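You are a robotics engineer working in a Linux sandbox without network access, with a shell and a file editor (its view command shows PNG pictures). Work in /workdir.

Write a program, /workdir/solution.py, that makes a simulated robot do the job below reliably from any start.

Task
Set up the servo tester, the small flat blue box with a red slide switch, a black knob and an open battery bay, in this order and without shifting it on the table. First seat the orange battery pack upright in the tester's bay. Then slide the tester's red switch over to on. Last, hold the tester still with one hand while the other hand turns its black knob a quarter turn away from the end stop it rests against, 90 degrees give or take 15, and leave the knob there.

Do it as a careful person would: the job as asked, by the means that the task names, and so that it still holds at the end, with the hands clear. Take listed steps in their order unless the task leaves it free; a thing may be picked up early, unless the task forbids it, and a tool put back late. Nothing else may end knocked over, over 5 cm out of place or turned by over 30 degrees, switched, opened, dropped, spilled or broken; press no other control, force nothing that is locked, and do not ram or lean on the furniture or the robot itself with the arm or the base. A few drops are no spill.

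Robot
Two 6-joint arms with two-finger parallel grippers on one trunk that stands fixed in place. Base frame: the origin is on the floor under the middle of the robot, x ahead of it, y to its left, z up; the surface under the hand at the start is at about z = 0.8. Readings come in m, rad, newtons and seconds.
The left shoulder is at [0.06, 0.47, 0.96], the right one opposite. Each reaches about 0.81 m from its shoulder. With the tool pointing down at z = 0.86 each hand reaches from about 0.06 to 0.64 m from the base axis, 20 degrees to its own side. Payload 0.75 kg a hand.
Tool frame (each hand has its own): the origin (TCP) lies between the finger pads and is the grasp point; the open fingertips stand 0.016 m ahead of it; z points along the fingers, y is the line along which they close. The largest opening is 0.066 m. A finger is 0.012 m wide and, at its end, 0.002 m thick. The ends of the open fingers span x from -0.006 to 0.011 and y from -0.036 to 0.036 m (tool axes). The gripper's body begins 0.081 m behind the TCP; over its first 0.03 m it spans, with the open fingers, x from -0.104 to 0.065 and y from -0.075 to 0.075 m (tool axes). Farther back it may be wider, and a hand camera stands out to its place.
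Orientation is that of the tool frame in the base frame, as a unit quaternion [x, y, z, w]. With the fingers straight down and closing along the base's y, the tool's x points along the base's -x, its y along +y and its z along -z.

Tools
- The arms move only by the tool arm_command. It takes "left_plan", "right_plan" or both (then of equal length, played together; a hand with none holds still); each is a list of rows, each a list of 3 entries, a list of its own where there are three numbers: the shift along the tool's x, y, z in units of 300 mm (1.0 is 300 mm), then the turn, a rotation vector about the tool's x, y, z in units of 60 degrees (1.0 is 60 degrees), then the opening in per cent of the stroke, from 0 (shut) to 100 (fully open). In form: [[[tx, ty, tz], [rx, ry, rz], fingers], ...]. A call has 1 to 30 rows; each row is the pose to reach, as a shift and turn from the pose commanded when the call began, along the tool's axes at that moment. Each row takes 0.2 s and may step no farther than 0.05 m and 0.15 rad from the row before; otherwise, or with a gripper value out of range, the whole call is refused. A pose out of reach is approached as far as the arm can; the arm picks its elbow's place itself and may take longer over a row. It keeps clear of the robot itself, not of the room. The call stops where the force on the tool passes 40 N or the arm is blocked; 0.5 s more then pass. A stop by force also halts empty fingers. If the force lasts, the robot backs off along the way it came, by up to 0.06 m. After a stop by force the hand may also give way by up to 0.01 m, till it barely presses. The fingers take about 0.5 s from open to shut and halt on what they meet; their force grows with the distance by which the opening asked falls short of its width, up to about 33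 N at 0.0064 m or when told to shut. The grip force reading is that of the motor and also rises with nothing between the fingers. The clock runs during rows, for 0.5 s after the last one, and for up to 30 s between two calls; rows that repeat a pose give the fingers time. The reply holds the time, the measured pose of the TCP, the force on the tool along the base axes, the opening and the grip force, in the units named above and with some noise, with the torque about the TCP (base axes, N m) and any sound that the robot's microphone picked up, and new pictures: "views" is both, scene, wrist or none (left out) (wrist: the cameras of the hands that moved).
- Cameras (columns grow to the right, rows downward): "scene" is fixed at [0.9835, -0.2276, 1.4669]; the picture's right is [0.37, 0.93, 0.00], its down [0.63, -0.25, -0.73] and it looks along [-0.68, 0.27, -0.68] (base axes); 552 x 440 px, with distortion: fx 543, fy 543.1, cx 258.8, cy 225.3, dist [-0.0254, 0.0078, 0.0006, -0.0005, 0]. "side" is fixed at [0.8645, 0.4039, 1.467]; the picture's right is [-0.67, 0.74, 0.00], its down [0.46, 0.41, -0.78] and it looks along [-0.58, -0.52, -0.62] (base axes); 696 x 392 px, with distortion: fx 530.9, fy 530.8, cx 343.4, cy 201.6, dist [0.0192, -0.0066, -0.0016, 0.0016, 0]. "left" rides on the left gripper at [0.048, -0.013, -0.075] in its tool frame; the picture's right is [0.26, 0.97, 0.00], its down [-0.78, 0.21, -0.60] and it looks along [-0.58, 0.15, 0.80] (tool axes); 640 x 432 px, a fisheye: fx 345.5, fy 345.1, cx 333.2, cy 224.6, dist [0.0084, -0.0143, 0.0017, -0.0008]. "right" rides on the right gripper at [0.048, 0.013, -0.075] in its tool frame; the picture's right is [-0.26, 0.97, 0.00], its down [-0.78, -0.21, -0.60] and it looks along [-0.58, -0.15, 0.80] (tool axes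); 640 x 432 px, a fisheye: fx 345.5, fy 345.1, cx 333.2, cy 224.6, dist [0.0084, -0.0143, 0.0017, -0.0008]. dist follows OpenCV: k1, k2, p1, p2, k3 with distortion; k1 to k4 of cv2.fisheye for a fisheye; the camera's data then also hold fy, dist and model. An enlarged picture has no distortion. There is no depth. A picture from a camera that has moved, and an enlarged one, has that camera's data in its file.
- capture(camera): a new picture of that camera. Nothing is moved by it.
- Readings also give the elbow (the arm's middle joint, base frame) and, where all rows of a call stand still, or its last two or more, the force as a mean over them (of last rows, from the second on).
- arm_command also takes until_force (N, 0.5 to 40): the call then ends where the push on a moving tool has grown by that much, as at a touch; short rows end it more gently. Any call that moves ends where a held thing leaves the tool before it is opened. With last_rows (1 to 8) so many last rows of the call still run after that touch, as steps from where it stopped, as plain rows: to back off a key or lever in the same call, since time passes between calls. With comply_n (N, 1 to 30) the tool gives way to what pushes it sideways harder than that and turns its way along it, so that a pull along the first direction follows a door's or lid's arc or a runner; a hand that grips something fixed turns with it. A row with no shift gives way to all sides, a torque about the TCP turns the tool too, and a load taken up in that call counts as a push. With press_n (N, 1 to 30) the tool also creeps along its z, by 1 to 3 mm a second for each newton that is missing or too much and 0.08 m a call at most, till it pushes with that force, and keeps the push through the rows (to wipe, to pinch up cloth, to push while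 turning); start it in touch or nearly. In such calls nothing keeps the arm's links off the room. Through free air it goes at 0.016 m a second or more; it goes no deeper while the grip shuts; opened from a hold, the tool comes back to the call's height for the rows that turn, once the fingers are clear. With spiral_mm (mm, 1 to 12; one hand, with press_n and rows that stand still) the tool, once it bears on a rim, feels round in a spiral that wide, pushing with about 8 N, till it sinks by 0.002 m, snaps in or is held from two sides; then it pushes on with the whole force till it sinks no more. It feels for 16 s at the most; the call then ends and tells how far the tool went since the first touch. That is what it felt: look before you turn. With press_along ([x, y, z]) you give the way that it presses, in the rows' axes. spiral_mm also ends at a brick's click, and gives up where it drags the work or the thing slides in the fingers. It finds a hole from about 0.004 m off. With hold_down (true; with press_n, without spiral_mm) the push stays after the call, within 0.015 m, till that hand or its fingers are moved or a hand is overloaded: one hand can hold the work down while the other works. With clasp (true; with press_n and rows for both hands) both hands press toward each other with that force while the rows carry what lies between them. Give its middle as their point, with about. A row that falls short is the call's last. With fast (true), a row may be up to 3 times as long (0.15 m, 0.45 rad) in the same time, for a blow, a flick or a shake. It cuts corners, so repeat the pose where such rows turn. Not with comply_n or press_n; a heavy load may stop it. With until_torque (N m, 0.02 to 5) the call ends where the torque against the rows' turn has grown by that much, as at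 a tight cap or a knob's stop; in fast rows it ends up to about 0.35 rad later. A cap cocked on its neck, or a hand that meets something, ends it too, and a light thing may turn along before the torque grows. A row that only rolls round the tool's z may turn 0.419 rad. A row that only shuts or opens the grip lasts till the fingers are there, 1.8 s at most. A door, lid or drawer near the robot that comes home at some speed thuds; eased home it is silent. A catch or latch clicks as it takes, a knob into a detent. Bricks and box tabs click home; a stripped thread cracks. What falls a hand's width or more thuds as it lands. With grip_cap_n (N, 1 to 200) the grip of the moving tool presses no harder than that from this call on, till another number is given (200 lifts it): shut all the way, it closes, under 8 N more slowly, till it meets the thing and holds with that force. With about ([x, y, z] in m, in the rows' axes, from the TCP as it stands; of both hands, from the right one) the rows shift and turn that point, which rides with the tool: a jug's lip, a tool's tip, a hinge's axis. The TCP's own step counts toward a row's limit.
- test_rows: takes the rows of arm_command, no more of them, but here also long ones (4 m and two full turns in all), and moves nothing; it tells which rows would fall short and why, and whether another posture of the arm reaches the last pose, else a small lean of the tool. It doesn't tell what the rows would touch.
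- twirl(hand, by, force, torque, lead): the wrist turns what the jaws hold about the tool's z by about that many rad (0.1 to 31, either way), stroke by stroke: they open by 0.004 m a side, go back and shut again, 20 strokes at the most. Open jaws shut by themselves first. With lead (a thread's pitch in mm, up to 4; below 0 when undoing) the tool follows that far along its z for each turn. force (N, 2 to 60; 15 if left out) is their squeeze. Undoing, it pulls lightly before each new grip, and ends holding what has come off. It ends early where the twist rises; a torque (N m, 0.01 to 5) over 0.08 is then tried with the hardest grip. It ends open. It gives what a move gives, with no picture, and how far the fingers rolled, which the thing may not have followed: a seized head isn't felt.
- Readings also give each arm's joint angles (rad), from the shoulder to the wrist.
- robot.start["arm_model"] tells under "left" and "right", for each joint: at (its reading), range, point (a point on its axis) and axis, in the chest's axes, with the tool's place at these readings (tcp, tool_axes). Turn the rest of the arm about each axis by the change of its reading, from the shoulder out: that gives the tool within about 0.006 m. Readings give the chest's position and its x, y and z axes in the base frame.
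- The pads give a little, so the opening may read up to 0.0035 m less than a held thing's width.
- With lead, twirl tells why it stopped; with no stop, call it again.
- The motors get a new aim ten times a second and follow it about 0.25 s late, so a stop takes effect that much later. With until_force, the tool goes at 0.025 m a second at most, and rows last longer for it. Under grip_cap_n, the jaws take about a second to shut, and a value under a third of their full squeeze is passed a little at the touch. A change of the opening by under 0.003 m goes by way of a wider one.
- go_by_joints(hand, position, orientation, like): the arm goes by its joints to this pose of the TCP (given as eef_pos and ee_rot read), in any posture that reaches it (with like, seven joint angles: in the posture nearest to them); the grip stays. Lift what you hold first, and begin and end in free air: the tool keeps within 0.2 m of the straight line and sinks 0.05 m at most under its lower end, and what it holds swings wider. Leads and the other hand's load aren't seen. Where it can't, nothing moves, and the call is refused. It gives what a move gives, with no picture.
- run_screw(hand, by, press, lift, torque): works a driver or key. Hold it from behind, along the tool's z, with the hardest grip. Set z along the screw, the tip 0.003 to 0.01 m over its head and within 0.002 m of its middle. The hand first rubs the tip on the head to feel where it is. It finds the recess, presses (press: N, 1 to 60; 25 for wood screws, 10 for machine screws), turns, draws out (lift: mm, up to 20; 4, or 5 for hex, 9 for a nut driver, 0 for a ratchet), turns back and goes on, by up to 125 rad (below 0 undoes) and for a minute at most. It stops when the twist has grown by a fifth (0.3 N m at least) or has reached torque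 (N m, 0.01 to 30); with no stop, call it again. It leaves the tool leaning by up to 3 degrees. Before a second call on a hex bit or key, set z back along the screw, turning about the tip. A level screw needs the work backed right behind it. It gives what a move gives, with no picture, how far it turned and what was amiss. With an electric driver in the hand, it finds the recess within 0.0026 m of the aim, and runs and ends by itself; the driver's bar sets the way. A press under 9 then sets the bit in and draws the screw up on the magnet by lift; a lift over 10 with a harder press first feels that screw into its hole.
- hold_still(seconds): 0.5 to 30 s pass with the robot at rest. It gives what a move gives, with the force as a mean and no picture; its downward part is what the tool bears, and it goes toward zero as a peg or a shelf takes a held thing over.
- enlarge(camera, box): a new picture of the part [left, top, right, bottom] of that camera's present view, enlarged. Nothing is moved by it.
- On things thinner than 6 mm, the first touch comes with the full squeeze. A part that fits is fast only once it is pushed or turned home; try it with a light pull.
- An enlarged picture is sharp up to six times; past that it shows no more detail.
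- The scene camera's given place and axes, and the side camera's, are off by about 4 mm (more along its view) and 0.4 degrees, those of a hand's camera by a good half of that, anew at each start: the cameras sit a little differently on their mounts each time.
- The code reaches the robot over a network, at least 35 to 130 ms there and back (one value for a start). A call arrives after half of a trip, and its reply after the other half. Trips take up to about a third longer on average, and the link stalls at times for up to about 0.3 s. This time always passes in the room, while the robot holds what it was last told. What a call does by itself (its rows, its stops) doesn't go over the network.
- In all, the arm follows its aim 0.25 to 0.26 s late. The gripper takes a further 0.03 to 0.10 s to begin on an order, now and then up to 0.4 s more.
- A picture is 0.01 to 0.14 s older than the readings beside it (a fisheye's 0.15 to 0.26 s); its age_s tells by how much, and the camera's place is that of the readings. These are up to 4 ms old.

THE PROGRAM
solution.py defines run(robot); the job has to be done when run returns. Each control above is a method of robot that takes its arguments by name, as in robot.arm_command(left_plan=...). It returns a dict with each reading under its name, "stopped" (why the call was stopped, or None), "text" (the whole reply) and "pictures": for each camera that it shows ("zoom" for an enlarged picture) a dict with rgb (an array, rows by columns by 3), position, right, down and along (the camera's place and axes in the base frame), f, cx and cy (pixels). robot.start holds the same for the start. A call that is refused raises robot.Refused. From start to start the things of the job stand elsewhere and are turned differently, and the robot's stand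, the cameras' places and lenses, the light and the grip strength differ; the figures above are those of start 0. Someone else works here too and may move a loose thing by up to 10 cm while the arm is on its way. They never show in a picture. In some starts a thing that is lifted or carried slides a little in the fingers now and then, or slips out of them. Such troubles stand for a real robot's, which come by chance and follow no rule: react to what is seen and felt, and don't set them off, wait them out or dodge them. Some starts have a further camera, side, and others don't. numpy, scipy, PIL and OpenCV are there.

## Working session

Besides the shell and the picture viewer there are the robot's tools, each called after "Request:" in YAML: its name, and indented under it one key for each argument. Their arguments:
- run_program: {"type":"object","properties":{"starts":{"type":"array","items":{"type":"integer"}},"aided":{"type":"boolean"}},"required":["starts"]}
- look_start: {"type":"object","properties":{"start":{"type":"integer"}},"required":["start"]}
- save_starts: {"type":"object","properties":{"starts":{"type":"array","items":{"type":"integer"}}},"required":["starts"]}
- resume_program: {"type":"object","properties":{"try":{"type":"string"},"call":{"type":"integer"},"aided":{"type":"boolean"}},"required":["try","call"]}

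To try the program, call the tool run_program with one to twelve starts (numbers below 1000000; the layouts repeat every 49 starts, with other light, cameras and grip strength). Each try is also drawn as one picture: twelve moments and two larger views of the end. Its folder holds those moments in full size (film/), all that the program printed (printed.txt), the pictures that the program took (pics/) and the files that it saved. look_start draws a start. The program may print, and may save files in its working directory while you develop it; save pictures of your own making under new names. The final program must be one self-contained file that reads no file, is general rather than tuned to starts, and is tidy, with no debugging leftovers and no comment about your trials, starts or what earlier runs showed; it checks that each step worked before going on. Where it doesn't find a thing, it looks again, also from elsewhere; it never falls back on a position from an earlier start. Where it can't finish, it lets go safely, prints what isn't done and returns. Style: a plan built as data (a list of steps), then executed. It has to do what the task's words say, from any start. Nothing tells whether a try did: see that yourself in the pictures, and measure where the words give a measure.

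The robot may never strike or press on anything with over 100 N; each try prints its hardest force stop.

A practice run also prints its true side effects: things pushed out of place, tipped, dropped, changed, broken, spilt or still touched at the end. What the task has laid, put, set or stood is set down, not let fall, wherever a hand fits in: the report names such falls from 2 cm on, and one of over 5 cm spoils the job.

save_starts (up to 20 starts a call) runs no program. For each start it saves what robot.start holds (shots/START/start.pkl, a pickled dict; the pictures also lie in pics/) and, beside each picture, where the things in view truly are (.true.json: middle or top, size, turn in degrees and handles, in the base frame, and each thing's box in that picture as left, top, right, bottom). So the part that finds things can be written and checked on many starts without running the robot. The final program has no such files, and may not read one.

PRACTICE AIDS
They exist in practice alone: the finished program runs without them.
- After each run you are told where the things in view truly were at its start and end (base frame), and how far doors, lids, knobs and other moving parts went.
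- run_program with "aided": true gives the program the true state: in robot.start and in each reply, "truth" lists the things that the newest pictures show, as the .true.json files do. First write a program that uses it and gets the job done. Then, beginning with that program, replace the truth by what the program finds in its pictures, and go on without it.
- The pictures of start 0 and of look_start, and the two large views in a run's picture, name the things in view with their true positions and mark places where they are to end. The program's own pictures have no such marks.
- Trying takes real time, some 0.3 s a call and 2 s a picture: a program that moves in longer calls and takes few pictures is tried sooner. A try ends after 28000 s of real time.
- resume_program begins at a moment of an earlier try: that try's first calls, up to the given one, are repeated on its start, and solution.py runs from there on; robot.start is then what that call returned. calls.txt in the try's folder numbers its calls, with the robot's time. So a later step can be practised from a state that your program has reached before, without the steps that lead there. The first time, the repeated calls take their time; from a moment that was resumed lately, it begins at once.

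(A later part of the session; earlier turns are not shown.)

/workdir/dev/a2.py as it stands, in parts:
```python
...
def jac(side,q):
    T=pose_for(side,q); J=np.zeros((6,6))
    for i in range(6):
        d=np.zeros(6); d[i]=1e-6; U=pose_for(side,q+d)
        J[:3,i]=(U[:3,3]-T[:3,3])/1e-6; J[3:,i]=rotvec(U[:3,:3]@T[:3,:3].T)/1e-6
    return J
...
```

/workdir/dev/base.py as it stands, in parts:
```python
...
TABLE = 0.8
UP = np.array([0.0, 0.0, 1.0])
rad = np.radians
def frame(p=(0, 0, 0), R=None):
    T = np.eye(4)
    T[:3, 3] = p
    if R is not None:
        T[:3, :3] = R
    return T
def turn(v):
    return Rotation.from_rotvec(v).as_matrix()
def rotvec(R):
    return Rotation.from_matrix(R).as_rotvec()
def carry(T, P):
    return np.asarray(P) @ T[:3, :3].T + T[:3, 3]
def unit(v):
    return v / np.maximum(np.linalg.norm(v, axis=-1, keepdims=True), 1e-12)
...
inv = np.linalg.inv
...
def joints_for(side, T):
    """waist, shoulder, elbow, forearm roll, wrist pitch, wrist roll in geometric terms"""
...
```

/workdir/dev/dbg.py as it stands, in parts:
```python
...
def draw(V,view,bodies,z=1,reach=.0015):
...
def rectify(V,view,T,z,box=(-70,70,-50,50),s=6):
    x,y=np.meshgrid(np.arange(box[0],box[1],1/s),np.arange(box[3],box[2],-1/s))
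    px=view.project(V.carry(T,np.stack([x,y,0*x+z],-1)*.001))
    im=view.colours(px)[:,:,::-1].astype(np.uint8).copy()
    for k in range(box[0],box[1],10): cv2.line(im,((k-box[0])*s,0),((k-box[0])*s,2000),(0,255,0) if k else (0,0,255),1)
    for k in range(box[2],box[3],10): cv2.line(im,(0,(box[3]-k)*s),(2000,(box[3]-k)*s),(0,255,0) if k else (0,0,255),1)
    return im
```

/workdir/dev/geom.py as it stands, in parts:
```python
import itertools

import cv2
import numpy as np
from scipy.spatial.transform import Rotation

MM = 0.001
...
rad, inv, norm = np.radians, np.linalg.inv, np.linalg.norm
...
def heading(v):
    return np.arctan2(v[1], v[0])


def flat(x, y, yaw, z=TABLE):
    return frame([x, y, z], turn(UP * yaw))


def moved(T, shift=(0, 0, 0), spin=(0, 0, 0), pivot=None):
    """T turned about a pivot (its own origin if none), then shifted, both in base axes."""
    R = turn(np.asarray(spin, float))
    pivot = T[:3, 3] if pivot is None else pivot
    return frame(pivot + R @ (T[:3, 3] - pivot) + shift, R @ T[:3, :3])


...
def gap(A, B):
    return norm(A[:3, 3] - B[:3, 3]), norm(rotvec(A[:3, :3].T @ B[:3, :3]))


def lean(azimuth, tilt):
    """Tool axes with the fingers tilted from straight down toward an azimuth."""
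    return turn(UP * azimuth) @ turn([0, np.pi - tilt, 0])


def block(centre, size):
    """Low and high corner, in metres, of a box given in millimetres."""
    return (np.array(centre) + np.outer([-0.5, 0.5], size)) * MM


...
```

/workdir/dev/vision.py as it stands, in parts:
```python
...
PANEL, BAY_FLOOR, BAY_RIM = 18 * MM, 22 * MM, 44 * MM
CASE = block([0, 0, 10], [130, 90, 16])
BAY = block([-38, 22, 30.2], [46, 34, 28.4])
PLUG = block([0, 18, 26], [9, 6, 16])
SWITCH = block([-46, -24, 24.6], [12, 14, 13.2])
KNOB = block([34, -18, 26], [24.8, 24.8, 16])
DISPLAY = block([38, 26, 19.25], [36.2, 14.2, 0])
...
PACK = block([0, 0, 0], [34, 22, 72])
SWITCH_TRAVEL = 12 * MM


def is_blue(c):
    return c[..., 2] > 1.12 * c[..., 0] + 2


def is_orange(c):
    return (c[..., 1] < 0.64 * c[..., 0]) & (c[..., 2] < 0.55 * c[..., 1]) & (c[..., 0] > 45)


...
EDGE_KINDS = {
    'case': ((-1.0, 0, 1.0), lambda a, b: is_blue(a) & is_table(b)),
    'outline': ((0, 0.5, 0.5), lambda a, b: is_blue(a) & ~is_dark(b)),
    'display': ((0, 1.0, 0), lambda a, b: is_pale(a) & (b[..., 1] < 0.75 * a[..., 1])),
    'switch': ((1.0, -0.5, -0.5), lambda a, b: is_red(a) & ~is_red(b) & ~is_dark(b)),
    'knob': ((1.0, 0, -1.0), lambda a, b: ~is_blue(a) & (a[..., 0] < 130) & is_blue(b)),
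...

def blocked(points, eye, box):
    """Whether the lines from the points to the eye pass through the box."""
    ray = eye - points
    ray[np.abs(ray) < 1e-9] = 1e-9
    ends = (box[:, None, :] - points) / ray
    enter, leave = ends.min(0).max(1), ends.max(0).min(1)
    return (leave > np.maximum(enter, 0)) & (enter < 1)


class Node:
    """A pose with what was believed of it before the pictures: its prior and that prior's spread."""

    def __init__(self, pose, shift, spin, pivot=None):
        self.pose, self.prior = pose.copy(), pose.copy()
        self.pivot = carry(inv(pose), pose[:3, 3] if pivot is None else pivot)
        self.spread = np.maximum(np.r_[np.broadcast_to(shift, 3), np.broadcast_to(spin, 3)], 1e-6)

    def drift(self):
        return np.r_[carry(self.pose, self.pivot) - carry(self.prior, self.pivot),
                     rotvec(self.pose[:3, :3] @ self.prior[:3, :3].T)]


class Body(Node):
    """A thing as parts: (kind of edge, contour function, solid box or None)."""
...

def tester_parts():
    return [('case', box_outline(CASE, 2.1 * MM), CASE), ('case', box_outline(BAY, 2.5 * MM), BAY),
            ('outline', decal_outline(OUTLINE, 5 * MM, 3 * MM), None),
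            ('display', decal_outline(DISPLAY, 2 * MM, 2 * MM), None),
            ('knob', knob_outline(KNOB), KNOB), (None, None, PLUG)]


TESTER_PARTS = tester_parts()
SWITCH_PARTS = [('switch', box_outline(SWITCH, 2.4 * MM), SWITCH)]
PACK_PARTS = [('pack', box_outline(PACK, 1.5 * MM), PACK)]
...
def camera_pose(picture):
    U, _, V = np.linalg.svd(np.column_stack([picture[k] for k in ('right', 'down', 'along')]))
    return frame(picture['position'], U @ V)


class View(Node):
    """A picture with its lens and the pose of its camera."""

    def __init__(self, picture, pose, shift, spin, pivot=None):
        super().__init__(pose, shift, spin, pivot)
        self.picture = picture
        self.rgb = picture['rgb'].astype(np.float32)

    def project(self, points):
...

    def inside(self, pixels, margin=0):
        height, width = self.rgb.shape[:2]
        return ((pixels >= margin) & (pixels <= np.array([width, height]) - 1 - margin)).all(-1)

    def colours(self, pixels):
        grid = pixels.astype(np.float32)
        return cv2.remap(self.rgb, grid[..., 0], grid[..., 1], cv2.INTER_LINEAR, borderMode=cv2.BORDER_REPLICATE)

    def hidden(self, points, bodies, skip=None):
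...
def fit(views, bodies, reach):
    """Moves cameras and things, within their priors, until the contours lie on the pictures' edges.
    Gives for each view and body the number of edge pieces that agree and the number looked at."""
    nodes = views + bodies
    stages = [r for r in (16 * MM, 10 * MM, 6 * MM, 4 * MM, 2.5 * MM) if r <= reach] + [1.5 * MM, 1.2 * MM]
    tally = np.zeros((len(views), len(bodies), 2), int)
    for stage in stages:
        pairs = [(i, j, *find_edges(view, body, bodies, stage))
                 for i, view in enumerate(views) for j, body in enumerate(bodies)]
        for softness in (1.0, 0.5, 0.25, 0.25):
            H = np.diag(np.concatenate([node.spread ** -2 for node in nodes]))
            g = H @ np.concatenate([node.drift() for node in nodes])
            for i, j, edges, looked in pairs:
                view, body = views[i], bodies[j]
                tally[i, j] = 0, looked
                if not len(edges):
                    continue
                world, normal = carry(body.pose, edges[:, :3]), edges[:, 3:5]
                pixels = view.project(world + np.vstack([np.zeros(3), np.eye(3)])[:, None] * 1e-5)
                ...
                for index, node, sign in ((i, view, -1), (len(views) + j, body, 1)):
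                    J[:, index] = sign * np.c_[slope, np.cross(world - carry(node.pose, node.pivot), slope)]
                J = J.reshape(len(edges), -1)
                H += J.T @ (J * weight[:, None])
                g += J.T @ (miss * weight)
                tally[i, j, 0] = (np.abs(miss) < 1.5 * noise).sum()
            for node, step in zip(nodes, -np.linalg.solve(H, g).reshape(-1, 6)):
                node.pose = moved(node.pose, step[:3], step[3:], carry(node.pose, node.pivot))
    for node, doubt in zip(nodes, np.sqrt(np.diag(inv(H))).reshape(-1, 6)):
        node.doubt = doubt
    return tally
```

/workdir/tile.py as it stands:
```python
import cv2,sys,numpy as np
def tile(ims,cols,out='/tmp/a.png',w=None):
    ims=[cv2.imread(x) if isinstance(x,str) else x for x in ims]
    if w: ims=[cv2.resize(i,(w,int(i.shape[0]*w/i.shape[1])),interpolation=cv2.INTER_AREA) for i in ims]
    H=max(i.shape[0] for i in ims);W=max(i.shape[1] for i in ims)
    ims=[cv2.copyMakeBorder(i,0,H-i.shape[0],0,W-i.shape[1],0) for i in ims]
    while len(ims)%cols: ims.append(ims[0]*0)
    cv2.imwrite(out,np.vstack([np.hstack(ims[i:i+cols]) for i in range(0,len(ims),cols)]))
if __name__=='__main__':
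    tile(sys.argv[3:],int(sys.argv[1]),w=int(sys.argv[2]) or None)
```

```bash
cd /workdir/dev; python3 - <<'E'
s=open('vision.py').read()
s=s.replace('''def blocked(''','''def finger_outline(opening):
    """The same for the edges of both fingertips that a hand's own camera sees, in the tool frame."""
    rows = []
    for side in (-1, 1):
        far, near, outer, far_root, outer_root = (FINGER * MM + [0, opening / 2, 0]) * [1, side, 1]
        for a, b, count, out in ((far, near, 8, UP), (far, far_root, 14, [0, -side, 0]), (outer, outer_root, 14, UP)):
            rows += [[a + s * (b - a), unit(b - a), out] for s in np.linspace(0.12, 0.88, count)]
    return lambda eye: np.array(rows, float).transpose(1, 0, 2)


def blocked(''')
s=s.replace('''SWITCH_TRAVEL = 12 * MM
''','''SWITCH_TRAVEL = 12 * MM
FINGER = np.array([[-1.3, 0, 16.3], [8.3, 0, 16.3], [8.3, 2.9, 16.3], [-16, 4, -25], [14.75, 15.8, -15]])
''')
s=s.replace('''    def inside(self''','''    def meet(self, pixel, height):
        """Where the ray through a pixel meets a level plane (lens distortion left out)."""
        pic = self.picture
        xy = (np.asarray(pixel) - [pic['cx'], pic['cy']]) / pic['f']
        depth = norm(xy) / np.tan(norm(xy) + 1e-9) if pic.get('model') == 'fisheye' else 1.0
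        ray = self.pose[:3, :3] @ np.r_[xy, depth]
        return self.pose[:3, 3] + ray * (height - self.pose[2, 3]) / min(ray[2], -1e-3)

    def inside(self''')
s+='''

def search(view, parts, poses, span):
    """The pose, among these and their level shifts up to span, whose contours best match the colours."""
    line = np.arange(-span, span + MM, 3 * MM)
    shifts = np.array([(x, y, 0) for x in line for y in line])
    best = 0.0, None
    for pose in poses:
        body, score = Body(parts, pose), []
        for kind, contour, solid in parts:
            if kind in (None, 'outline'):
                continue
            P, _, out = contour(carry(inv(pose), view.pose[:3, 3]))
            keep = np.flatnonzero(~view.hidden(carry(pose, P + UP * MM), [body], solid))
            keep = keep[::max(1, len(keep) // 24)]
            if len(keep):
                inner, outer = (view.colours(view.project(carry(pose, (P + k * out)[keep]) + shifts[:, None]))
                                for k in (-3.5 * MM, 3.5 * MM))
                score.append(EDGE_KINDS[kind][1](inner, outer).mean(1))
        score = np.mean(score, 0)
        if score.max() > best[0]:
            best = score.max(), moved(pose, shifts[score > score.max() - 1e-6].mean(0))
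    return best


def blobs(view, mask, height, least, most):
    """Places on the work area of the mask's patches that are from least to most square metres large."""
    mask = cv2.morphologyEx(mask.astype(np.uint8), cv2.MORPH_OPEN, np.ones((3, 3), np.uint8))
    _, _, stats, centres = cv2.connectedComponentsWithStats(mask)
    places = []
    for k in np.argsort(-stats[1:, cv2.CC_STAT_AREA])[:25] + 1:
        place = view.meet(centres[k], height)
        area = stats[k, cv2.CC_STAT_AREA] * (norm(place - view.pose[:3, 3]) / view.picture['f']) ** 2
        if least < area < most and 0.18 < place[0] < 0.76 and abs(place[1]) < 0.48:
            places.append(place)
    return places[:4]


def spot_tester(view):
    """Rough poses of the tester in one picture, each with its score."""
    return [search(view, TESTER_PARTS + SWITCH_PARTS,
                   [flat(x, y, yaw) for yaw in rad(np.arange(0, 360, 6))], 18 * MM)
            for x, y, _ in blobs(view, is_blue(view.rgb), TABLE + PANEL, 2e-3, 25e-3)]


def spot_pack(view):
    """The same for the battery pack, standing or lying on either side."""
    rests = [(PACK[1, 2], np.eye(3)), (PACK[1, 1], turn([np.pi / 2, 0, 0])), (PACK[1, 0], turn([0, np.pi / 2, 0]))]
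    result = []
    for x, y, _ in blobs(view, is_orange(view.rgb), TABLE + 0.03, 2e-4, 5e-3):
        sight = np.array([x, y, TABLE + 0.03]) - view.pose[:3, 3]
        poses = [frame(view.pose[:3, 3] + sight * (TABLE + height - view.pose[2, 3]) / sight[2], turn(UP * yaw) @ R)
                 for height, R in rests for yaw in rad(np.arange(0, 180, 10))]
        result.append(search(view, PACK_PARTS, poses, 21 * MM))
    return result
'''
open('vision.py','w').write(s)
E
cat > a7.py <<'E'
from dbg import *
import vision as V
from vision import *
from base import joints_for,pose_for
from a2 import jac
D=pickle.load(open('../runs/005_start8/log.pkl','rb')); d=D['start']
T=flat(.377,-.053,rad(-68))
for c in('right','left'):
    p=d['pictures'][c]; Tr=frame(d[c+'_eef_pos'],Rotation.from_quat(d[c+'_ee_rot']).as_matrix())
    v=View(p,camera_pose(p),.003,rad(.15)); print(fit([v],[Body([('finger',finger_outline(d[c+'_opening']),None)],Tr)],.01).tolist(),v.drift()*1000)
    mount=inv(Tr)@v.pose
    rows=[];off=np.zeros(6);prev=None
    for i,e in enumerate(D['log']):
        if e['tag'] in('view','hyst') and e['side']==c:
            p=e['r']['pictures'][c]; v=View(p,moved(e['read'],off[:3],off[3:])@mount,.008,rad(3),e['read'][:3,3])
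            t=fit([v],[Body(TESTER_PARTS,T),Body(SWITCH_PARTS,T)],.016)
            tool=v.pose@inv(mount); off=np.r_[tool[:3,3]-e['read'][:3,3],rotvec(tool[:3,:3]@e['read'][:3,:3].T)]
            k=[1e3,1e3,1e3,57.3,57.3,57.3]
            if e['tag']=='view' or (c=='left' and i>60): print(i,e['tag'],t[0,0],off*k,v.doubt*k)
            if e['tag']=='view' and i not in(17,58,59): rows.append((jac(c,joints_for(c,e['read'])),off))
    A=np.vstack([np.c_[J,np.eye(6)[:,:3],np.eye(6)[:,5]] for J,o in rows]); b=np.concatenate([o for J,o in rows]); w=np.tile([1,1,1,.2,.2,.2],len(rows))/.001
    lam=np.diag(np.r_[np.full(6,1/.03),np.full(3,1/.001),1/.005])
    x=np.linalg.lstsq(np.vstack([A*w[:,None],lam]),np.r_[b*w,np.zeros(10)],rcond=None)[0]
    print('joint offs mrad',x*1000); print((b-A@x).reshape(-1,6)*k)
E
python3 a7.py
```

```text
[[[66, 72]]] [ 1.51  1.39 -2.85 -0.23 -0.06  0.92]
4 view [166 349] [ 2.33 -1.8   0.08 -1.64 -0.72 -2.56] [0.99 1.17 1.05 0.46 0.36 0.23]
6 view [228 358] [ 1.79 -1.13 -0.08 -1.59 -0.33 -2.46] [0.46 0.78 0.5  0.38 0.25 0.17]
8 view [221 275] [-0.5  -2.03 -1.19 -2.27  0.75 -2.11] [0.54 0.58 0.36 0.31 0.27 0.13]
10 view [167 250] [ 3.26 -0.75  1.56 -0.8  -1.27 -2.83] [0.6  0.9  0.33 0.38 0.29 0.26]
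12 view [248 394] [ 2.26 -0.72  1.62 -0.82 -0.76 -2.87] [0.99 0.87 0.25 0.4  0.45 0.09]
14 view [199 260] [-0.73  0.84 -1.69 -0.61  0.92 -1.64] [0.35 0.41 0.23 0.24 0.19 0.18]
15 view [188 250] [-0.64  1.23 -1.82 -0.5   0.87 -1.52] [0.23 0.23 0.14 0.18 0.16 0.17]
16 view [180 204] [-5.14  3.86 -1.91 -0.47  2.08 -0.36] [0.32 0.35 0.2  0.25 0.19 0.24]
17 view [165 200] [ 0.02  8.92  4.51  2.06  0.51 -0.45] [0.39 0.35 0.22 0.21 0.23 0.22]
joint offs mrad [  6.49   8.5  -12.76 -32.17  22.71  58.68   0.17   0.68   0.54  -3.28]
[[ 0.2   0.34 -0.32  0.2  -0.04  0.14]
 [ 0.21  0.56  0.15 -0.01 -0.01  0.07]
 [-0.32 -0.2   0.74 -0.16  0.16 -0.1 ]
 [ 0.75  0.18  0.07 -0.1  -0.16 -0.04]
 [-0.11  0.    0.23 -0.34  0.16 -0.08]
 [-0.35 -0.11 -0.11  0.08  0.07  0.01]
 [ 0.28 -0.13  0.1   0.11 -0.09 -0.02]
 [-0.5   0.03 -0.31 -0.16  0.04 -0.16]]
[[[70, 72]]] [-1.03  0.55 -0.03  0.02  0.18  0.04]
45 view [183 378] [-2.04 -2.86  2.78 -1.85 -0.14  0.94] [0.9  0.91 0.72 0.33 0.34 0.12]
47 view [243 381] [-2.68 -2.8   3.25 -1.89 -0.13  0.84] [0.54 0.43 0.39 0.24 0.29 0.09]
49 view [175 278] [-3.31 -3.58  3.44 -1.97  0.06  0.41] [0.53 0.63 0.33 0.29 0.27 0.19]
51 view [205 292] [-1.62 -3.02  3.71 -1.41  0.07  1.15] [0.69 0.57 0.37 0.3  0.32 0.16]
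53 view [284 379] [-1.83 -2.8   4.42 -1.27 -0.02  1.21] [0.88 0.88 0.23 0.4  0.41 0.09]
55 view [169 246] [-2.4  -2.65  5.46 -2.03  0.43  1.01] [0.47 0.4  0.27 0.23 0.31 0.17]
56 view [168 242] [-2.41 -2.67  4.94 -1.94  0.35  0.88] [0.33 0.28 0.17 0.19 0.29 0.18]
57 view [152 234] [-5.9  -3.8   3.4  -2.03  0.87  0.06] [0.33 0.38 0.19 0.2  0.25 0.29]
58 view [176 299] [-6.8   0.1  -1.49 -1.72  3.22  0.64] [0.62 0.87 0.37 0.46 0.35 0.13]
59 view [136 222] [-5.29  3.35 -1.31  0.1   2.07  0.47] [0.3  0.23 0.21 0.17 0.27 0.19]
61 hyst [177 268] [-1.78 -1.72  5.03 -1.78  0.24  0.9 ] [0.4  0.29 0.26 0.19 0.28 0.13]
62 hyst [175 266] [-1.74 -1.99  5.03 -1.8   0.21  0.95] [0.4  0.31 0.27 0.2  0.28 0.14]
63 hyst [173 264] [-1.6  -1.85  4.97 -1.72  0.25  1.02] [0.42 0.31 0.27 0.21 0.28 0.14]
64 hyst [171 272] [-1.47 -1.97  4.93 -1.79  0.25  1.02] [0.47 0.33 0.28 0.22 0.31 0.16]
65 hyst [170 272] [-1.51 -1.98  4.93 -1.81  0.19  1.04] [0.47 0.34 0.29 0.22 0.31 0.16]
66 hyst [166 259] [-1.56 -2.11  5.07 -1.77  0.28  1.  ] [0.48 0.35 0.29 0.22 0.31 0.16]
67 hyst [171 262] [-1.66 -2.07  4.97 -1.77  0.32  1.  ] [0.45 0.33 0.29 0.21 0.3  0.15]
68 hyst [173 262] [-1.52 -2.    5.18 -1.73  0.28  1.01] [0.42 0.32 0.29 0.21 0.29 0.15]
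69 hyst [171 262] [-1.87 -1.98  4.98 -1.74  0.26  1.02] [0.43 0.33 0.29 0.21 0.29 0.15]
70 hyst [172 263] [-1.82 -1.95  5.   -1.78  0.24  1.04] [0.44 0.34 0.29 0.21 0.3  0.15]
71 hyst [172 263] [-1.82 -1.96  4.99 -1.76  0.31  0.95] [0.43 0.33 0.29 0.21 0.29 0.14]
72 hyst [173 264] [-1.57 -2.04  5.08 -1.82  0.2   0.95] [0.44 0.34 0.29 0.21 0.29 0.14]
73 hyst [174 263] [-1.43 -1.99  4.96 -1.79  0.23  0.97] [0.46 0.35 0.3  0.21 0.3  0.15]
74 hyst [174 266] [-1.9  -1.72  4.92 -1.75  0.23  0.98] [0.47 0.36 0.31 0.22 0.3  0.16]
75 hyst [172 260] [-1.92 -2.02  5.07 -1.74  0.19  0.99] [0.53 0.42 0.34 0.24 0.33 0.19]
76 hyst [172 255] [-1.83 -1.98  5.12 -1.83  0.23  0.98] [0.53 0.44 0.34 0.24 0.32 0.2 ]
77 hyst [170 256] [-1.84 -1.99  5.09 -1.75  0.26  0.97] [0.52 0.44 0.34 0.24 0.32 0.2 ]
78 hyst [176 259] [-1.85 -1.63  5.05 -1.8   0.33  0.91] [0.53 0.43 0.34 0.24 0.33 0.19]
79 hyst [167 252] [-1.89 -1.78  4.96 -1.82  0.27  0.87] [0.54 0.47 0.36 0.25 0.32 0.2 ]
80 hyst [161 248] [-1.98 -1.84  5.08 -1.83  0.23  0.9 ] [0.58 0.59 0.41 0.29 0.33 0.23]
81 hyst [160 247] [-1.97 -1.97  5.27 -1.83  0.22  0.92] [0.58 0.59 0.42 0.29 0.33 0.23]
82 hyst [162 248] [-2.11 -1.84  5.64 -1.83  0.23  0.91] [0.57 0.58 0.41 0.29 0.32 0.23]
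83 hyst [174 256] [-1.71 -1.96  5.08 -1.94  0.19  0.99] [0.53 0.43 0.34 0.24 0.33 0.19]
84 hyst [170 262] [-1.63 -2.03  5.25 -1.81  0.18  0.9 ] [0.44 0.33 0.29 0.21 0.29 0.15]
85 hyst [171 262] [-1.61 -1.88  5.16 -1.8   0.29  0.88] [0.45 0.34 0.3  0.21 0.3  0.16]
joint offs mrad [ -3.79 -11.75  10.96 -10.92 -25.12 -20.41  -0.39   1.07  -0.39  -1.57]
[[ 0.54  0.48  0.08 -0.22  0.03  0.04]
 [-0.15  0.79 -0.16 -0.21 -0.04 -0.08]
 [-0.19  0.27  0.39 -0.02  0.05 -0.03]
 [ 0.17  0.56 -0.54 -0.05  0.09 -0.11]
 [-0.09  0.59 -0.36  0.12 -0.12 -0.04]
 [ 0.01 -0.33  0.45 -0.13  0.18  0.09]
 [-0.15 -0.28 -0.38 -0.05  0.09 -0.07]
 [-0.54 -1.03  0.13  0.04 -0.06  0.11]]
```

```bash
cd /workdir/dev
python3 - <<'E'
s=open('vision.py').read()
a=s.index('class Node:'); b=s.index('def tester_parts')
s=s[:a]+'''def spread(shift, spin):
    """Covariance of a pose from its standard deviations along and about the base axes."""
    return np.diag(np.maximum(np.r_[np.broadcast_to(shift, 3), np.broadcast_to(spin, 3)], 1e-6) ** 2)


def on_table(shift, spin):
    return spread([shift, shift, 0], [0, 0, spin])


class Node:
    """A pose to be fitted, with what was believed of it beforehand and how firmly."""

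    def __init__(self, pose, doubt, pivot=None):
        self.pose, self.prior = pose.copy(), pose.copy()
        self.doubt = self.prior_doubt = doubt
        self.pivot = np.zeros(3) if pivot is None else carry(inv(pose), pivot)

    def drift(self):
        return np.r_[carry(self.pose, self.pivot) - carry(self.prior, self.pivot),
                     rotvec(self.pose[:3, :3] @ self.prior[:3, :3].T)]


class Body(Node):
    """A thing as parts: (kind of edge, contour function, solid box or None)."""

    def __init__(self, parts, pose, doubt=spread(0, 0)):
        super().__init__(pose, doubt)
        self.parts = parts


'''+s[b:]
s=s.replace('''    def __init__(self, picture, pose, shift, spin, pivot=None):
        super().__init__(pose, shift, spin, pivot)''','''    def __init__(self, picture, pose, doubt=spread(0, 0), pivot=None):
        super().__init__(pose, doubt, pivot)''')
s=s.replace("H = np.diag(np.concatenate([node.spread ** -2 for node in nodes]))","H = block_diag(*[inv(node.prior_doubt) for node in nodes])")
s=s.replace('''    for node, doubt in zip(nodes, np.sqrt(np.diag(inv(H))).reshape(-1, 6)):
        node.doubt = doubt
''','''    doubt = inv(H)
    for k, node in enumerate(nodes):
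        node.doubt = doubt[6 * k:6 * k + 6, 6 * k:6 * k + 6]
''')
open('vision.py','w').write(s)
s=open('geom.py').read()
s=s.replace("from scipy.spatial.transform","from scipy.linalg import block_diag\nfrom scipy.spatial import cKDTree\nfrom scipy.spatial.transform").replace("import itertools\n","import itertools\nfrom collections import namedtuple\n")
open('geom.py','w').write(s)
E
cat > arm.py <<'E'
from vision import *
# ------------------------------------------------------------------ one arm

STROKE = 66 * MM
PAD = np.array([3.5, 0, 10]) * MM       # middle of the finger pads, in the tool frame
TIP = np.array([8.3, 0, 16.3]) * MM     # the fingertips' lowest edge when the tool leans
TRAVEL_HEIGHT, CARRY_HEIGHT = TABLE + 0.115, TABLE + 0.07


class Trouble(Exception):
    """A step cannot go on as it was planned."""


def hand_shape(side, opening):
    """The gripper as spheres in the tool frame: rows of x, y, z and radius."""
    rows = []
    for z in (16.3, 10, 3, -5, -15, -27, -40, -55, -70):
        back = 16.3 - z
        xs = np.linspace(max(-1.3 - 0.356 * back, -25), 8.3 + 0.21 * back + 10 * (z < -35), 3 + (z < -10))
        ys = opening / 2 / MM + np.array([min(0.1 * back, 4), min(2.9 + 0.41 * back, 30)])
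        rows += [(x, y * sign, z, 0) for x in xs for y in ys for sign in (-1, 1)]
    rows += [(x, y, -96, 16) for x in (-16, 16) for y in np.linspace(-64, 64, 9)]
    rows += [(0, 0, z, 32) for z in (-130, -165, -200)]
    rows += [(-55, 0, -130, 20), (-92, 0, -128, 34), (54, 14.5 if side == 'right' else -14.5, -83, 15)]
    return np.array(rows) * MM


def placed(poses, shape):
    return np.einsum('...ij,nj->...ni', poses[..., :3, :3], shape[:, :3]) + poses[..., None, :3, 3]


def clearance(poses, shape, obstacles):
    """Least distance of the shape, at each pose, from the obstacles: pairs of a pose and a box."""
    result = np.full(poses.shape[:-2], np.inf)
    for pose, box in obstacles:
        beyond = np.abs(placed(inv(pose) @ poses, shape) - box.mean(0)) - (box[1] - box[0]) / 2
        distance = norm(np.maximum(beyond, 0), axis=-1) + np.minimum(beyond.max(-1), 0)
        result = np.minimum(result, (distance - shape[:, 3]).min(-1))
    return result


class Linkage:
    """Kinematics in six angles: waist, shoulder, elbow bend, forearm roll, wrist pitch, wrist roll."""

    def __init__(self, start, side):
        model = start['arm_model'][side]
        points = np.array(model['point'])
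        self.side = side
        self.shoulder = points[1] + np.round(start['chest position'], 3)
        self.upper, self.fore = norm(points[3] - points[1]), norm(points[5] - points[3])
        self.hand = norm(model['tcp'] - points[5])

    def wrist(self, poses):
        return poses[..., :3, 3] - self.hand * poses[..., :3, 2] - self.shoulder

    def joints(self, poses):
        w = self.wrist(poses)
        d, out = norm(w, axis=-1), unit(w * [1, 1, 0])
        bend = np.arccos(np.clip((d * d - self.upper ** 2 - self.fore ** 2) / (2 * self.upper * self.fore), -1, 1))
        lift = np.arccos(w[..., 2] / d) - np.arcsin(np.clip(self.fore * np.sin(bend) / d, -1, 1))
        c, s = np.cos(lift + bend)[..., None], np.sin(lift + bend)[..., None]
        M = np.stack([c * out - s * UP, np.cross(UP, out), s * out + c * UP], -2) @ poses[..., :3, :3]
        return np.stack([np.arctan2(w[..., 1], w[..., 0]), lift, bend, np.arctan2(M[..., 1, 2], M[..., 0, 2]),
                         np.arccos(np.clip(M[..., 2, 2], -1, 1)), np.arctan2(M[..., 2, 1], -M[..., 2, 0])], -1)

    def forward(self, q):
        upper = turn(UP * q[0]) @ turn([0, q[1], 0])
        fore = upper @ turn([0, q[2], 0])
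        R = fore @ Rotation.from_euler('ZYZ', q[3:]).as_matrix()
        return frame(self.shoulder + self.upper * upper[:, 2] + self.fore * fore[:, 2] + self.hand * R[:, 2], R)

    def jacobian(self, q):
        T = self.forward(q)
        nudged = [self.forward(q + step) for step in np.eye(6) * 1e-5]
        return np.array([np.r_[U[:3, 3] - T[:3, 3], rotvec(U[:3, :3] @ T[:3, :3].T)] for U in nudged]).T / 1e-5

    def outward(self, point):
        return heading(point - self.shoulder)

    def strain(self, poses):
        """How awkward each pose is for the arm; infinite near a joint's end or a straight joint."""
        _, lift, bend, roll, pitch, spin = np.moveaxis(self.joints(poses), -1, 0)
        tilt = np.arccos(np.clip(-poses[..., 2, 2], -1, 1))
        fine = (lift < 1.37) & (bend > 0.4) & (bend < 2.6) & (np.abs(roll) < 1.7)
        fine &= (pitch > 0.3) & (pitch < 2.05) & (np.abs(spin) < 2.75)
        cost = (tilt ** 2 + 8 * np.maximum(0.9 - bend, 0) ** 2 + 40 * np.maximum(lift - 1.25, 0) ** 2
                + 6 * np.maximum(0.6 - pitch, 0) ** 2 + 0.03 * spin ** 2)
        return np.where(fine, cost, np.inf)
E
cat > plan.py <<'E'
from arm import *
# ------------------------------------------------------------------ choosing grasps

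LEAD = block([0, 36, 42], [20, 44, 26])     # where the plugged-in lead arches over the case
SWITCH_WAY = SWITCH + [[0, 0, 0], [SWITCH_TRAVEL, 0, 0]]
FIXTURES = [(np.eye(4), block([500, 0, 750], [2000, 2000, 100])), (np.eye(4), block([0, 0, 860], [420, 1300, 110]))]
SEAT = frame([BAY.mean(0)[0], BAY.mean(0)[1], BAY_FLOOR + PACK[1, 2]])
KNOB_GRIP = np.r_[KNOB.mean(0)[:2], 28.5 * MM]
SWITCH_GRIP = np.r_[SWITCH.mean(0)[:2], 28 * MM]
PACK_GRIP = np.array([0, 0, 21 * MM])
SPARE = 5 * MM                              # room between each open finger and what it is to grip

Carry = namedtuple('Carry', 'side grasp width goal')
Work = namedtuple('Work', 'side poses holder hold')


def tool_at(point, axes, tool_point=PAD):
    """Tool poses that put a point of the tool on a point in the room."""
    poses = np.tile(np.eye(4), np.broadcast_shapes(np.shape(point)[:-1], axes.shape[:-2]) + (1, 1))
    poses[..., :3, :3], poses[..., :3, 3] = axes, point - axes @ tool_point
    return poses


def raised(poses, height):
    return frame(UP * height) @ poses


def tester_obstacles(tester, without=(), seated=True):
    boxes = [box for box in (CASE, BAY, PLUG, LEAD, KNOB, SWITCH_WAY) if not any(box is b for b in without)]
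    return [(tester, box) for box in boxes] + [(tester @ SEAT, PACK)] * seated


def pose_cost(arm, poses, opening, obstacles, wanted, least=2 * MM):
    """Strain plus a price for scant room, at the poses and on the way down to them."""
    cost = np.maximum(arm.strain(poses), arm.strain(raised(poses, 12 * MM)))
    live = np.isfinite(cost)
    shape = hand_shape(arm.side, opening)
    room = np.min([clearance(raised(poses[live], h), shape, obstacles) for h in (0, 20 * MM)], 0)
    cost[live] += np.where(room < least, np.inf, 3 * np.maximum(1 - room / wanted, 0) ** 2)
    return cost


def pack_grasps():
    """Tool poses in the battery's frame, and the width that each grips."""
    axes = np.array([lean(rad(azimuth), rad(tilt)) for azimuth in (0, 90, 180, 270) for tilt in range(-90, 91, 6)])
    return tool_at(PACK_GRIP, axes), np.abs(axes[:, :, 1]) @ (PACK[1] - PACK[0])


def plan_carry(arms, tester, pack, spots):
    """The first of the fewest, easiest moves that take the battery to its seat, by way of the spots."""
    grasps, widths = pack_grasps()
    seats = [tester @ SEAT @ frame(R=turn(UP * yaw)) for yaw in (0, np.pi)]
    rests = [(PACK[1, 2], np.eye(3))]
    if pack[2, 2] < 0.7:
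        level = np.abs(pack[2, :3]).argmax()
        rests.append((PACK[1, level], turn([np.pi / 2, 0, 0] if level else [0, np.pi / 2, 0])))
    places = np.array([pack] + seats + [frame([x, y, TABLE + height], turn(UP * rad(yaw)) @ R) for x, y in spots
                                        for height, R in rests for yaw in range(0, 360, 15)])
    obstacles = tester_obstacles(tester, seated=False)
    cost = np.zeros((len(places), len(arms), len(grasps)))
    for k, arm in enumerate(arms):
        poses = places[:, None] @ grasps
        cost[:, k] = pose_cost(arm, poses, 48 * MM, obstacles + FIXTURES[1:], 20 * MM, 4 * MM)
        cost[:, k] += np.where(clearance(poses, hand_shape(arm.side, 48 * MM)[::2], FIXTURES[:1]) < 2 * MM, np.inf, 0)
        cost[1:3, k] = np.maximum(cost[1:3, k], arm.strain(raised(poses[1:3], 35 * MM))) * 1.5
    cost = cost.reshape(len(places), -1)
    to_go = np.full(len(places), np.inf)
    to_go[1:3] = 0
    for _ in range(3):
        onward = cost + to_go[:, None]
        to_go[3:] = (cost[3:] + onward.min(0)).min(1) + 2.0
    total = cost[0] + (cost + to_go[:, None])
    place, choice = np.unravel_index(total.argmin(), total.shape)
    if not np.isfinite(total[place, choice]):
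        raise Trouble('no hand can bring the battery pack from where it is to the bay')
    k, g = divmod(choice, len(grasps))
    return Carry(arms[k].side, grasps[g], widths[g], None if place < 3 else places[place]), total.min()


def hold_options(arm, tester):
    """Costs and tool poses for pressing the shut fingertips on a free part of the top panel."""
    points = np.array([(x, y, PANEL / MM) for x in np.linspace(-58, 58, 17) for y in np.linspace(-38, 38, 11)]) * MM
    points = points[(np.abs(points - DISPLAY.mean(0))[:, :2] > [26 * MM, 15 * MM]).any(1)]
    azimuth = arm.outward(tester[:3, 3])
    axes = np.array([lean(azimuth + rad(a), rad(t)) for a in range(-45, 46, 15) for t in (*range(15, 55, 8), 55, 59, 62)])
    poses = tool_at(carry(tester, points)[:, None], axes, TIP)
    cost = pose_cost(arm, poses, 0, tester_obstacles(tester, [CASE]) + FIXTURES, 14 * MM, 5 * MM)
    cost += 0.8 * ((np.abs(points[:, :2]) / CASE[1, :2]) ** 4).sum(1)[:, None]
    return cost.ravel(), poses.reshape(-1, 4, 4)


def switch_options(arm, tester):
    """Costs and tool poses, from off to on, for pinching the switch."""
    options = list(itertools.product((0, 90, 180, 270), (-12, 0, 12), range(-24, 49, 6), (-12, 0, 12)))
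    axes = tester[:3, :3] @ np.array([turn(UP * rad(face + skew)) @ turn([rad(bank), 0, 0]) @ lean(0, rad(tilt))
                                      for face, skew, tilt, bank in options])
    way = carry(tester, SWITCH_GRIP + np.outer([0, 1], [SWITCH_TRAVEL, 0, 0]))
    poses = tool_at(way, axes[:, None])
    cost = pose_cost(arm, poses, 14 * MM + 2 * SPARE, tester_obstacles(tester, [CASE, SWITCH_WAY]) + FIXTURES, 8 * MM)
    return cost.max(1) + [0.4 * (abs(skew) + abs(bank)) / 12 for _, skew, _, bank in options], poses


def knob_options(arm, tester, angle):
    """Costs and tool poses for one stroke of a clockwise turn: all of the angle, half or a third."""
    point = carry(tester, KNOB_GRIP)
    azimuths, tilts = arm.outward(point) + rad(np.arange(-150, 151, 7.5)), rad(np.arange(-24, 49, 4))
    grid = tool_at(point, np.array([[lean(a, t) for a in azimuths] for t in tilts]))
    cost = pose_cost(arm, grid, 25 * MM + 2 * SPARE, tester_obstacles(tester, [CASE, KNOB]) + FIXTURES, 10 * MM)
    costs, poses = [], []
    for strokes in (1, 2, 3):
        part = angle / strokes
        span = int(np.ceil(abs(part) / rad(7.5) - 0.01))
        for i, j in itertools.product(range(len(tilts)), range(len(azimuths) - span)):
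            worst = cost[i, j:j + span + 1].max()
            if np.isfinite(worst):
                first = grid[i, j + span if part > 0 else j]
                costs.append(worst + 0.7 * (strokes - 1))
                poses.append([moved(first, spin=-UP * part * s, pivot=point) for s in np.linspace(0, 1, 5)])
    return np.array(costs), np.array(poses)


def hands_apart(side, poses, opening, other_side, other_pose):
    """Least distance between one hand along its poses, also lifted, and the other hand's shut gripper."""
    mine, theirs = hand_shape(side, opening), hand_shape(other_side, 0)
    points = placed(np.concatenate([poses, raised(poses[[0, -1]], 35 * MM)]), mine)
    distance, nearest = cKDTree(placed(other_pose, theirs)).query(points, 4)
    return (distance - theirs[nearest, 3] - mine[:, 3, None]).min()


def plan_work(arms, tester, options, opening):
    """The easiest pairing of one hand at work with the other hand holding the tester down."""
    best = np.inf, None
    for arm, other in (arms, arms[::-1]):
        work_cost, work = options(arm)
        hold_cost, holds = hold_options(other, tester)
        works, presses = np.argsort(work_cost)[:40], np.argsort(hold_cost)[:400]
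        total = work_cost[works][:, None] + hold_cost[presses]
        for index in np.argsort(total, axis=None)[:1500]:
            i, j = np.unravel_index(index, total.shape)
            if total[i, j] >= best[0]:
                break
            apart = hands_apart(arm.side, work[works[i]], opening, other.side, holds[presses[j]])
            cost = total[i, j] + 4 * max(1 - apart / (35 * MM), 0) ** 2
            if apart > 12 * MM and cost < best[0]:
                best = cost, Work(arm.side, work[works[i]], other.side, holds[presses[j]])
    if best[1] is None:
        raise Trouble('the two hands cannot both reach the tester')
    return best[1], best[0]
E
cat > t_plan.py <<'E'
from dbg import *
from plan import *
import time
L=json.load(open('../layouts.json')); st=pickle.load(open('../shots/0/start.pkl','rb'))
arms=[Linkage(st,s) for s in('left','right')]; A={a.side:a for a in arms}
def desc(side,T):
    q=A[side].joints(T); return '%s t%2.0f b%.2f s%.2f'%(side[0],np.degrees(np.arccos(-T[2,2])),q[2],q[1])
for s in (sys.argv[1:] or L):
    l=L[s]; T=flat(*l['t'][:2],rad(l['t'][2])); B=flat(*l['b'][:2],rad(l['b'][2]),TABLE+.036); t0=time.time()
    spots=[(x,y) for x in(.36,.42,.48) for y in(-.06,0,.06,.12) if clearance(flat(x,y,0,.82)[None],np.array([[0,0,0,0.]]),[(T,CASE)])[0]>.06]
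    o=s+' '
    try:
        c,k=plan_carry(arms,T,B,spots); o+='carry %.1f %s'%(k,desc(c.side,B@c.grasp))
        if c.goal is not None: o+=' via %s'%c.goal[:2,3]; c,k=plan_carry(arms,T,c.goal,spots)
        o+=' > '+min([(A[c.side].strain(X),desc(c.side,X)) for X in [T@SEAT@frame(R=turn(UP*y))@c.grasp for y in(0,np.pi)]])[1]
    except Trouble as e: o+=' CARRY FAIL'
    for name,opt,op in(('sw',lambda a:switch_options(a,T),.024),('knob',lambda a:knob_options(a,T,rad(90)),.035)):
        try:
            w,k=plan_work(arms,T,opt,op); o+=' | %s %.1f %s %2.0f H %s %s'%(name,k,desc(w.side,w.poses[0]),np.degrees(gap(w.poses[0],w.poses[-1])[1]),desc(w.holder,w.hold),np.round(carry(inv(T)@w.hold,TIP)[:2]*1000).astype(int))
        except Trouble as e: o+=' | %s FAIL'%name
    print(o,'%.0fs'%(time.time()-t0),flush=True)
E
timeout 560 python3 t_plan.py
```

```text
0 carry 2.7 l t54 b1.69 s0.70 > l t54 b0.78 s1.11 | sw FAIL | knob FAIL 16s
1 carry 1.7 l t36 b1.98 s0.39 > l t36 b0.79 s1.02 | sw 3.9 l t49 b0.68 s1.22  0 H r t59 b0.84 s1.20 [58  8] | knob FAIL 20s
2 carry 2.2 l t 6 b1.35 s0.68 via [0.36 0.  ] > r t 6 b1.05 s0.80 | sw 2.1 r t 0 b0.81 s1.03  0 H l t55 b0.82 s1.19 [58  8] | knob 7.6 l t48 b0.47 s1.32 30 H r t62 b1.36 s0.97 [-58 -38] 30s
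3 carry 2.1 l t42 b1.38 s0.77 > l t42 b0.76 s1.06 | sw 1.6 l t30 b0.89 s1.04  0 H r t39 b1.58 s0.72 [58  8] | knob FAIL 23s
4 carry 1.3 l t36 b0.75 s1.08 > l t36 b0.93 s0.94 | sw 2.6 r t48 b0.83 s1.14  0 H l t23 b1.25 s0.83 [58  8] | knob FAIL 16s
5 carry 0.4 l t12 b1.42 s0.64 > l t12 b0.84 s0.93 | sw 1.6 r t24 b1.02 s0.95  0 H l t39 b0.94 s1.05 [58  8] | knob 4.3 r t28 b0.63 s1.16 45 H l t59 b0.93 s1.15 [58  8] 17s
6 carry 0.2 l t 6 b1.47 s0.61 > l t 6 b0.89 s0.89 | sw FAIL | knob FAIL 19s
7 carry 2.5 l tnan b1.00 s0.88 via [0.36 0.06] > r t24 b0.90 s0.92 | sw FAIL | knob 4.9 l t48 b0.65 s1.23 30 H r t47 b1.56 s0.77 [58  8] 35s
8 carry 0.3 l t18 b1.26 s0.75 > l t18 b1.00 s0.85 | sw FAIL | knob 6.0 l t44 b0.72 s1.18 30 H r t47 b1.59 s0.76 [58  8] 24s
9 carry 1.9 l t42 b1.28 s0.83 > l t42 b0.80 s1.04 | sw 1.9 l t32 b0.88 s1.05  0 H r t23 b1.24 s0.83 [58  8] | knob 2.7 r t 4 b0.98 s0.94 90 H l t62 b1.00 s1.14 [-15 -38] 21s
10 carry 2.5 l t 0 b1.59 s0.53 via [0.36 0.06] > r t24 b0.94 s0.90 | sw FAIL | knob FAIL 30s
11 carry 3.0 l t 6 b1.00 s0.88 via [0.36 0.06] > r t30 b0.89 s0.94 | sw FAIL | knob FAIL 30s
12 carry 0.2 l t 6 b1.84 s0.37 > l t 6 b0.88 s0.90 | sw 1.6 l t18 b1.36 s0.75  0 H r t47 b1.23 s0.94 [58  8] | knob 4.4 r t36 b1.01 s1.00 45 H l t55 b1.73 s0.74 [  0 -23] 19s
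13 carry 2.5 l t 6 b1.20 s0.77 via [0.36 0.  ] > r t18 b0.86 s0.93 | sw FAIL | knob FAIL 30s
14 carry 0.9 l t30 b1.47 s0.66 > l t30 b0.86 s0.96 | sw FAIL | knob FAIL 25s
15 carry 2.5 l t 6 b1.90 s0.33 via [0.36 0.  ] > r t18 b0.89 s0.91 | sw FAIL | knob FAIL 34s
16 carry 1.8 l t30 b1.81 s0.46 > l t30 b0.72 s1.03 | sw 1.9 l t32 b1.09 s0.94  0 H r t15 b1.33 s0.77 [58  8] | knob 6.2 l t48 b0.48 s1.31 30 H r t55 b1.59 s0.81 [58  8] 23s
17 carry 1.4 r t36 b0.72 s1.09 > r t36 b1.43 s0.66 | sw FAIL | knob FAIL 19s
18 carry 0.5 l t24 b1.10 s0.85 > l t24 b0.88 s0.93 | sw 3.6 l t48 b1.14 s0.99  0 H r t47 b0.86 s1.13 [  0 -38] | knob 4.5 r t36 b0.70 s1.16 45 H l t59 b1.39 s0.93 [-58  -8] 21s
19 carry 1.0 l t30 b1.66 s0.55 > l t30 b0.82 s0.98 | sw 3.3 l t43 b0.78 s1.14  0 H r t59 b1.08 s1.08 [58  8] | knob FAIL 17s
20 carry 1.0 r t30 b1.07 s0.89 > r t30 b0.82 s0.98 | sw FAIL | knob 3.5 r t 8 b1.02 s0.92 90 H l t62 b0.69 s1.29 [-58  -8] 20s
21 carry 1.4 l t30 b1.67 s0.55 > l t30 b0.77 s1.00 | sw 2.2 l t27 b0.98 s0.98  0 H r t47 b0.84 s1.13 [58  8] | knob 7.9 l t48 b0.52 s1.29 30 H r t59 b0.68 s1.28 [58  8] 23s
22 carry 0.2 l t12 b0.80 s0.99 > l t12 b1.12 s0.77 | sw FAIL | knob FAIL 23s
23 carry 2.3 l t42 b1.95 s0.45 > l t42 b0.69 s1.09 | sw 1.9 l t30 b0.81 s1.08  0 H r t47 b0.76 s1.17 [58  8] | knob 4.7 r t48 b0.54 s1.28 45 H l t55 b1.17 s1.01 [-14 -38] 20s/workdir/dev/t_plan.py:7: RuntimeWarning: invalid value encountered in arccos
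  q=A[side].joints(T); return '%s t%2.0f b%.2f s%.2f'%(side[0],np.degrees(np.arccos(-T[2,2])),q[2],q[1])
```

```bash
cd /workdir/dev; cat > a8.py <<'E'
from dbg import *
from plan import *
R='../runs/004_start4/pics/'
ims=[]
for n,p,q,op in(('002',[0.3985,0.1497,0.8987],[-0.002,1.0,0.002,-0.001],.066),('005',[0.3981,0.1508,0.8955],[0.668,0.744,0.001,-0.006],0),('003',[0.3985,0.1497,0.8987],[-0.002,1.0,0.002,-0.001],.066),('006',[0.3981,0.1508,0.8955],[0.668,0.744,0.001,-0.006],0)):
    pic=json.load(open(R+n+'_zoom.json')); im=cv2.imread(R+n+'_zoom.png'); pic['rgb']=im[:,:,::-1]
    v=View(pic,camera_pose(pic)); T=frame(p,Rotation.from_quat(q).as_matrix()); S=hand_shape('left',op)
    z=1.3 if n in('002','005') else 2
    im=cv2.resize((255*(im/255.)**.55).astype(np.uint8),None,fx=z,fy=z)
    W=placed(T,S)
    for w,px,r in zip(W,v.project(W),S[:,3]):
        cv2.circle(im,tuple((px*z).astype(int).tolist()),max(1,int(z*r*pic['f']/norm(w-v.pose[:3,3]))),(0,255,0),1)
    ims.append(im if z<2 else im[:575,400:1117])
tile(ims,2)
E
python3 a8.py
```

```text
(no output)
```

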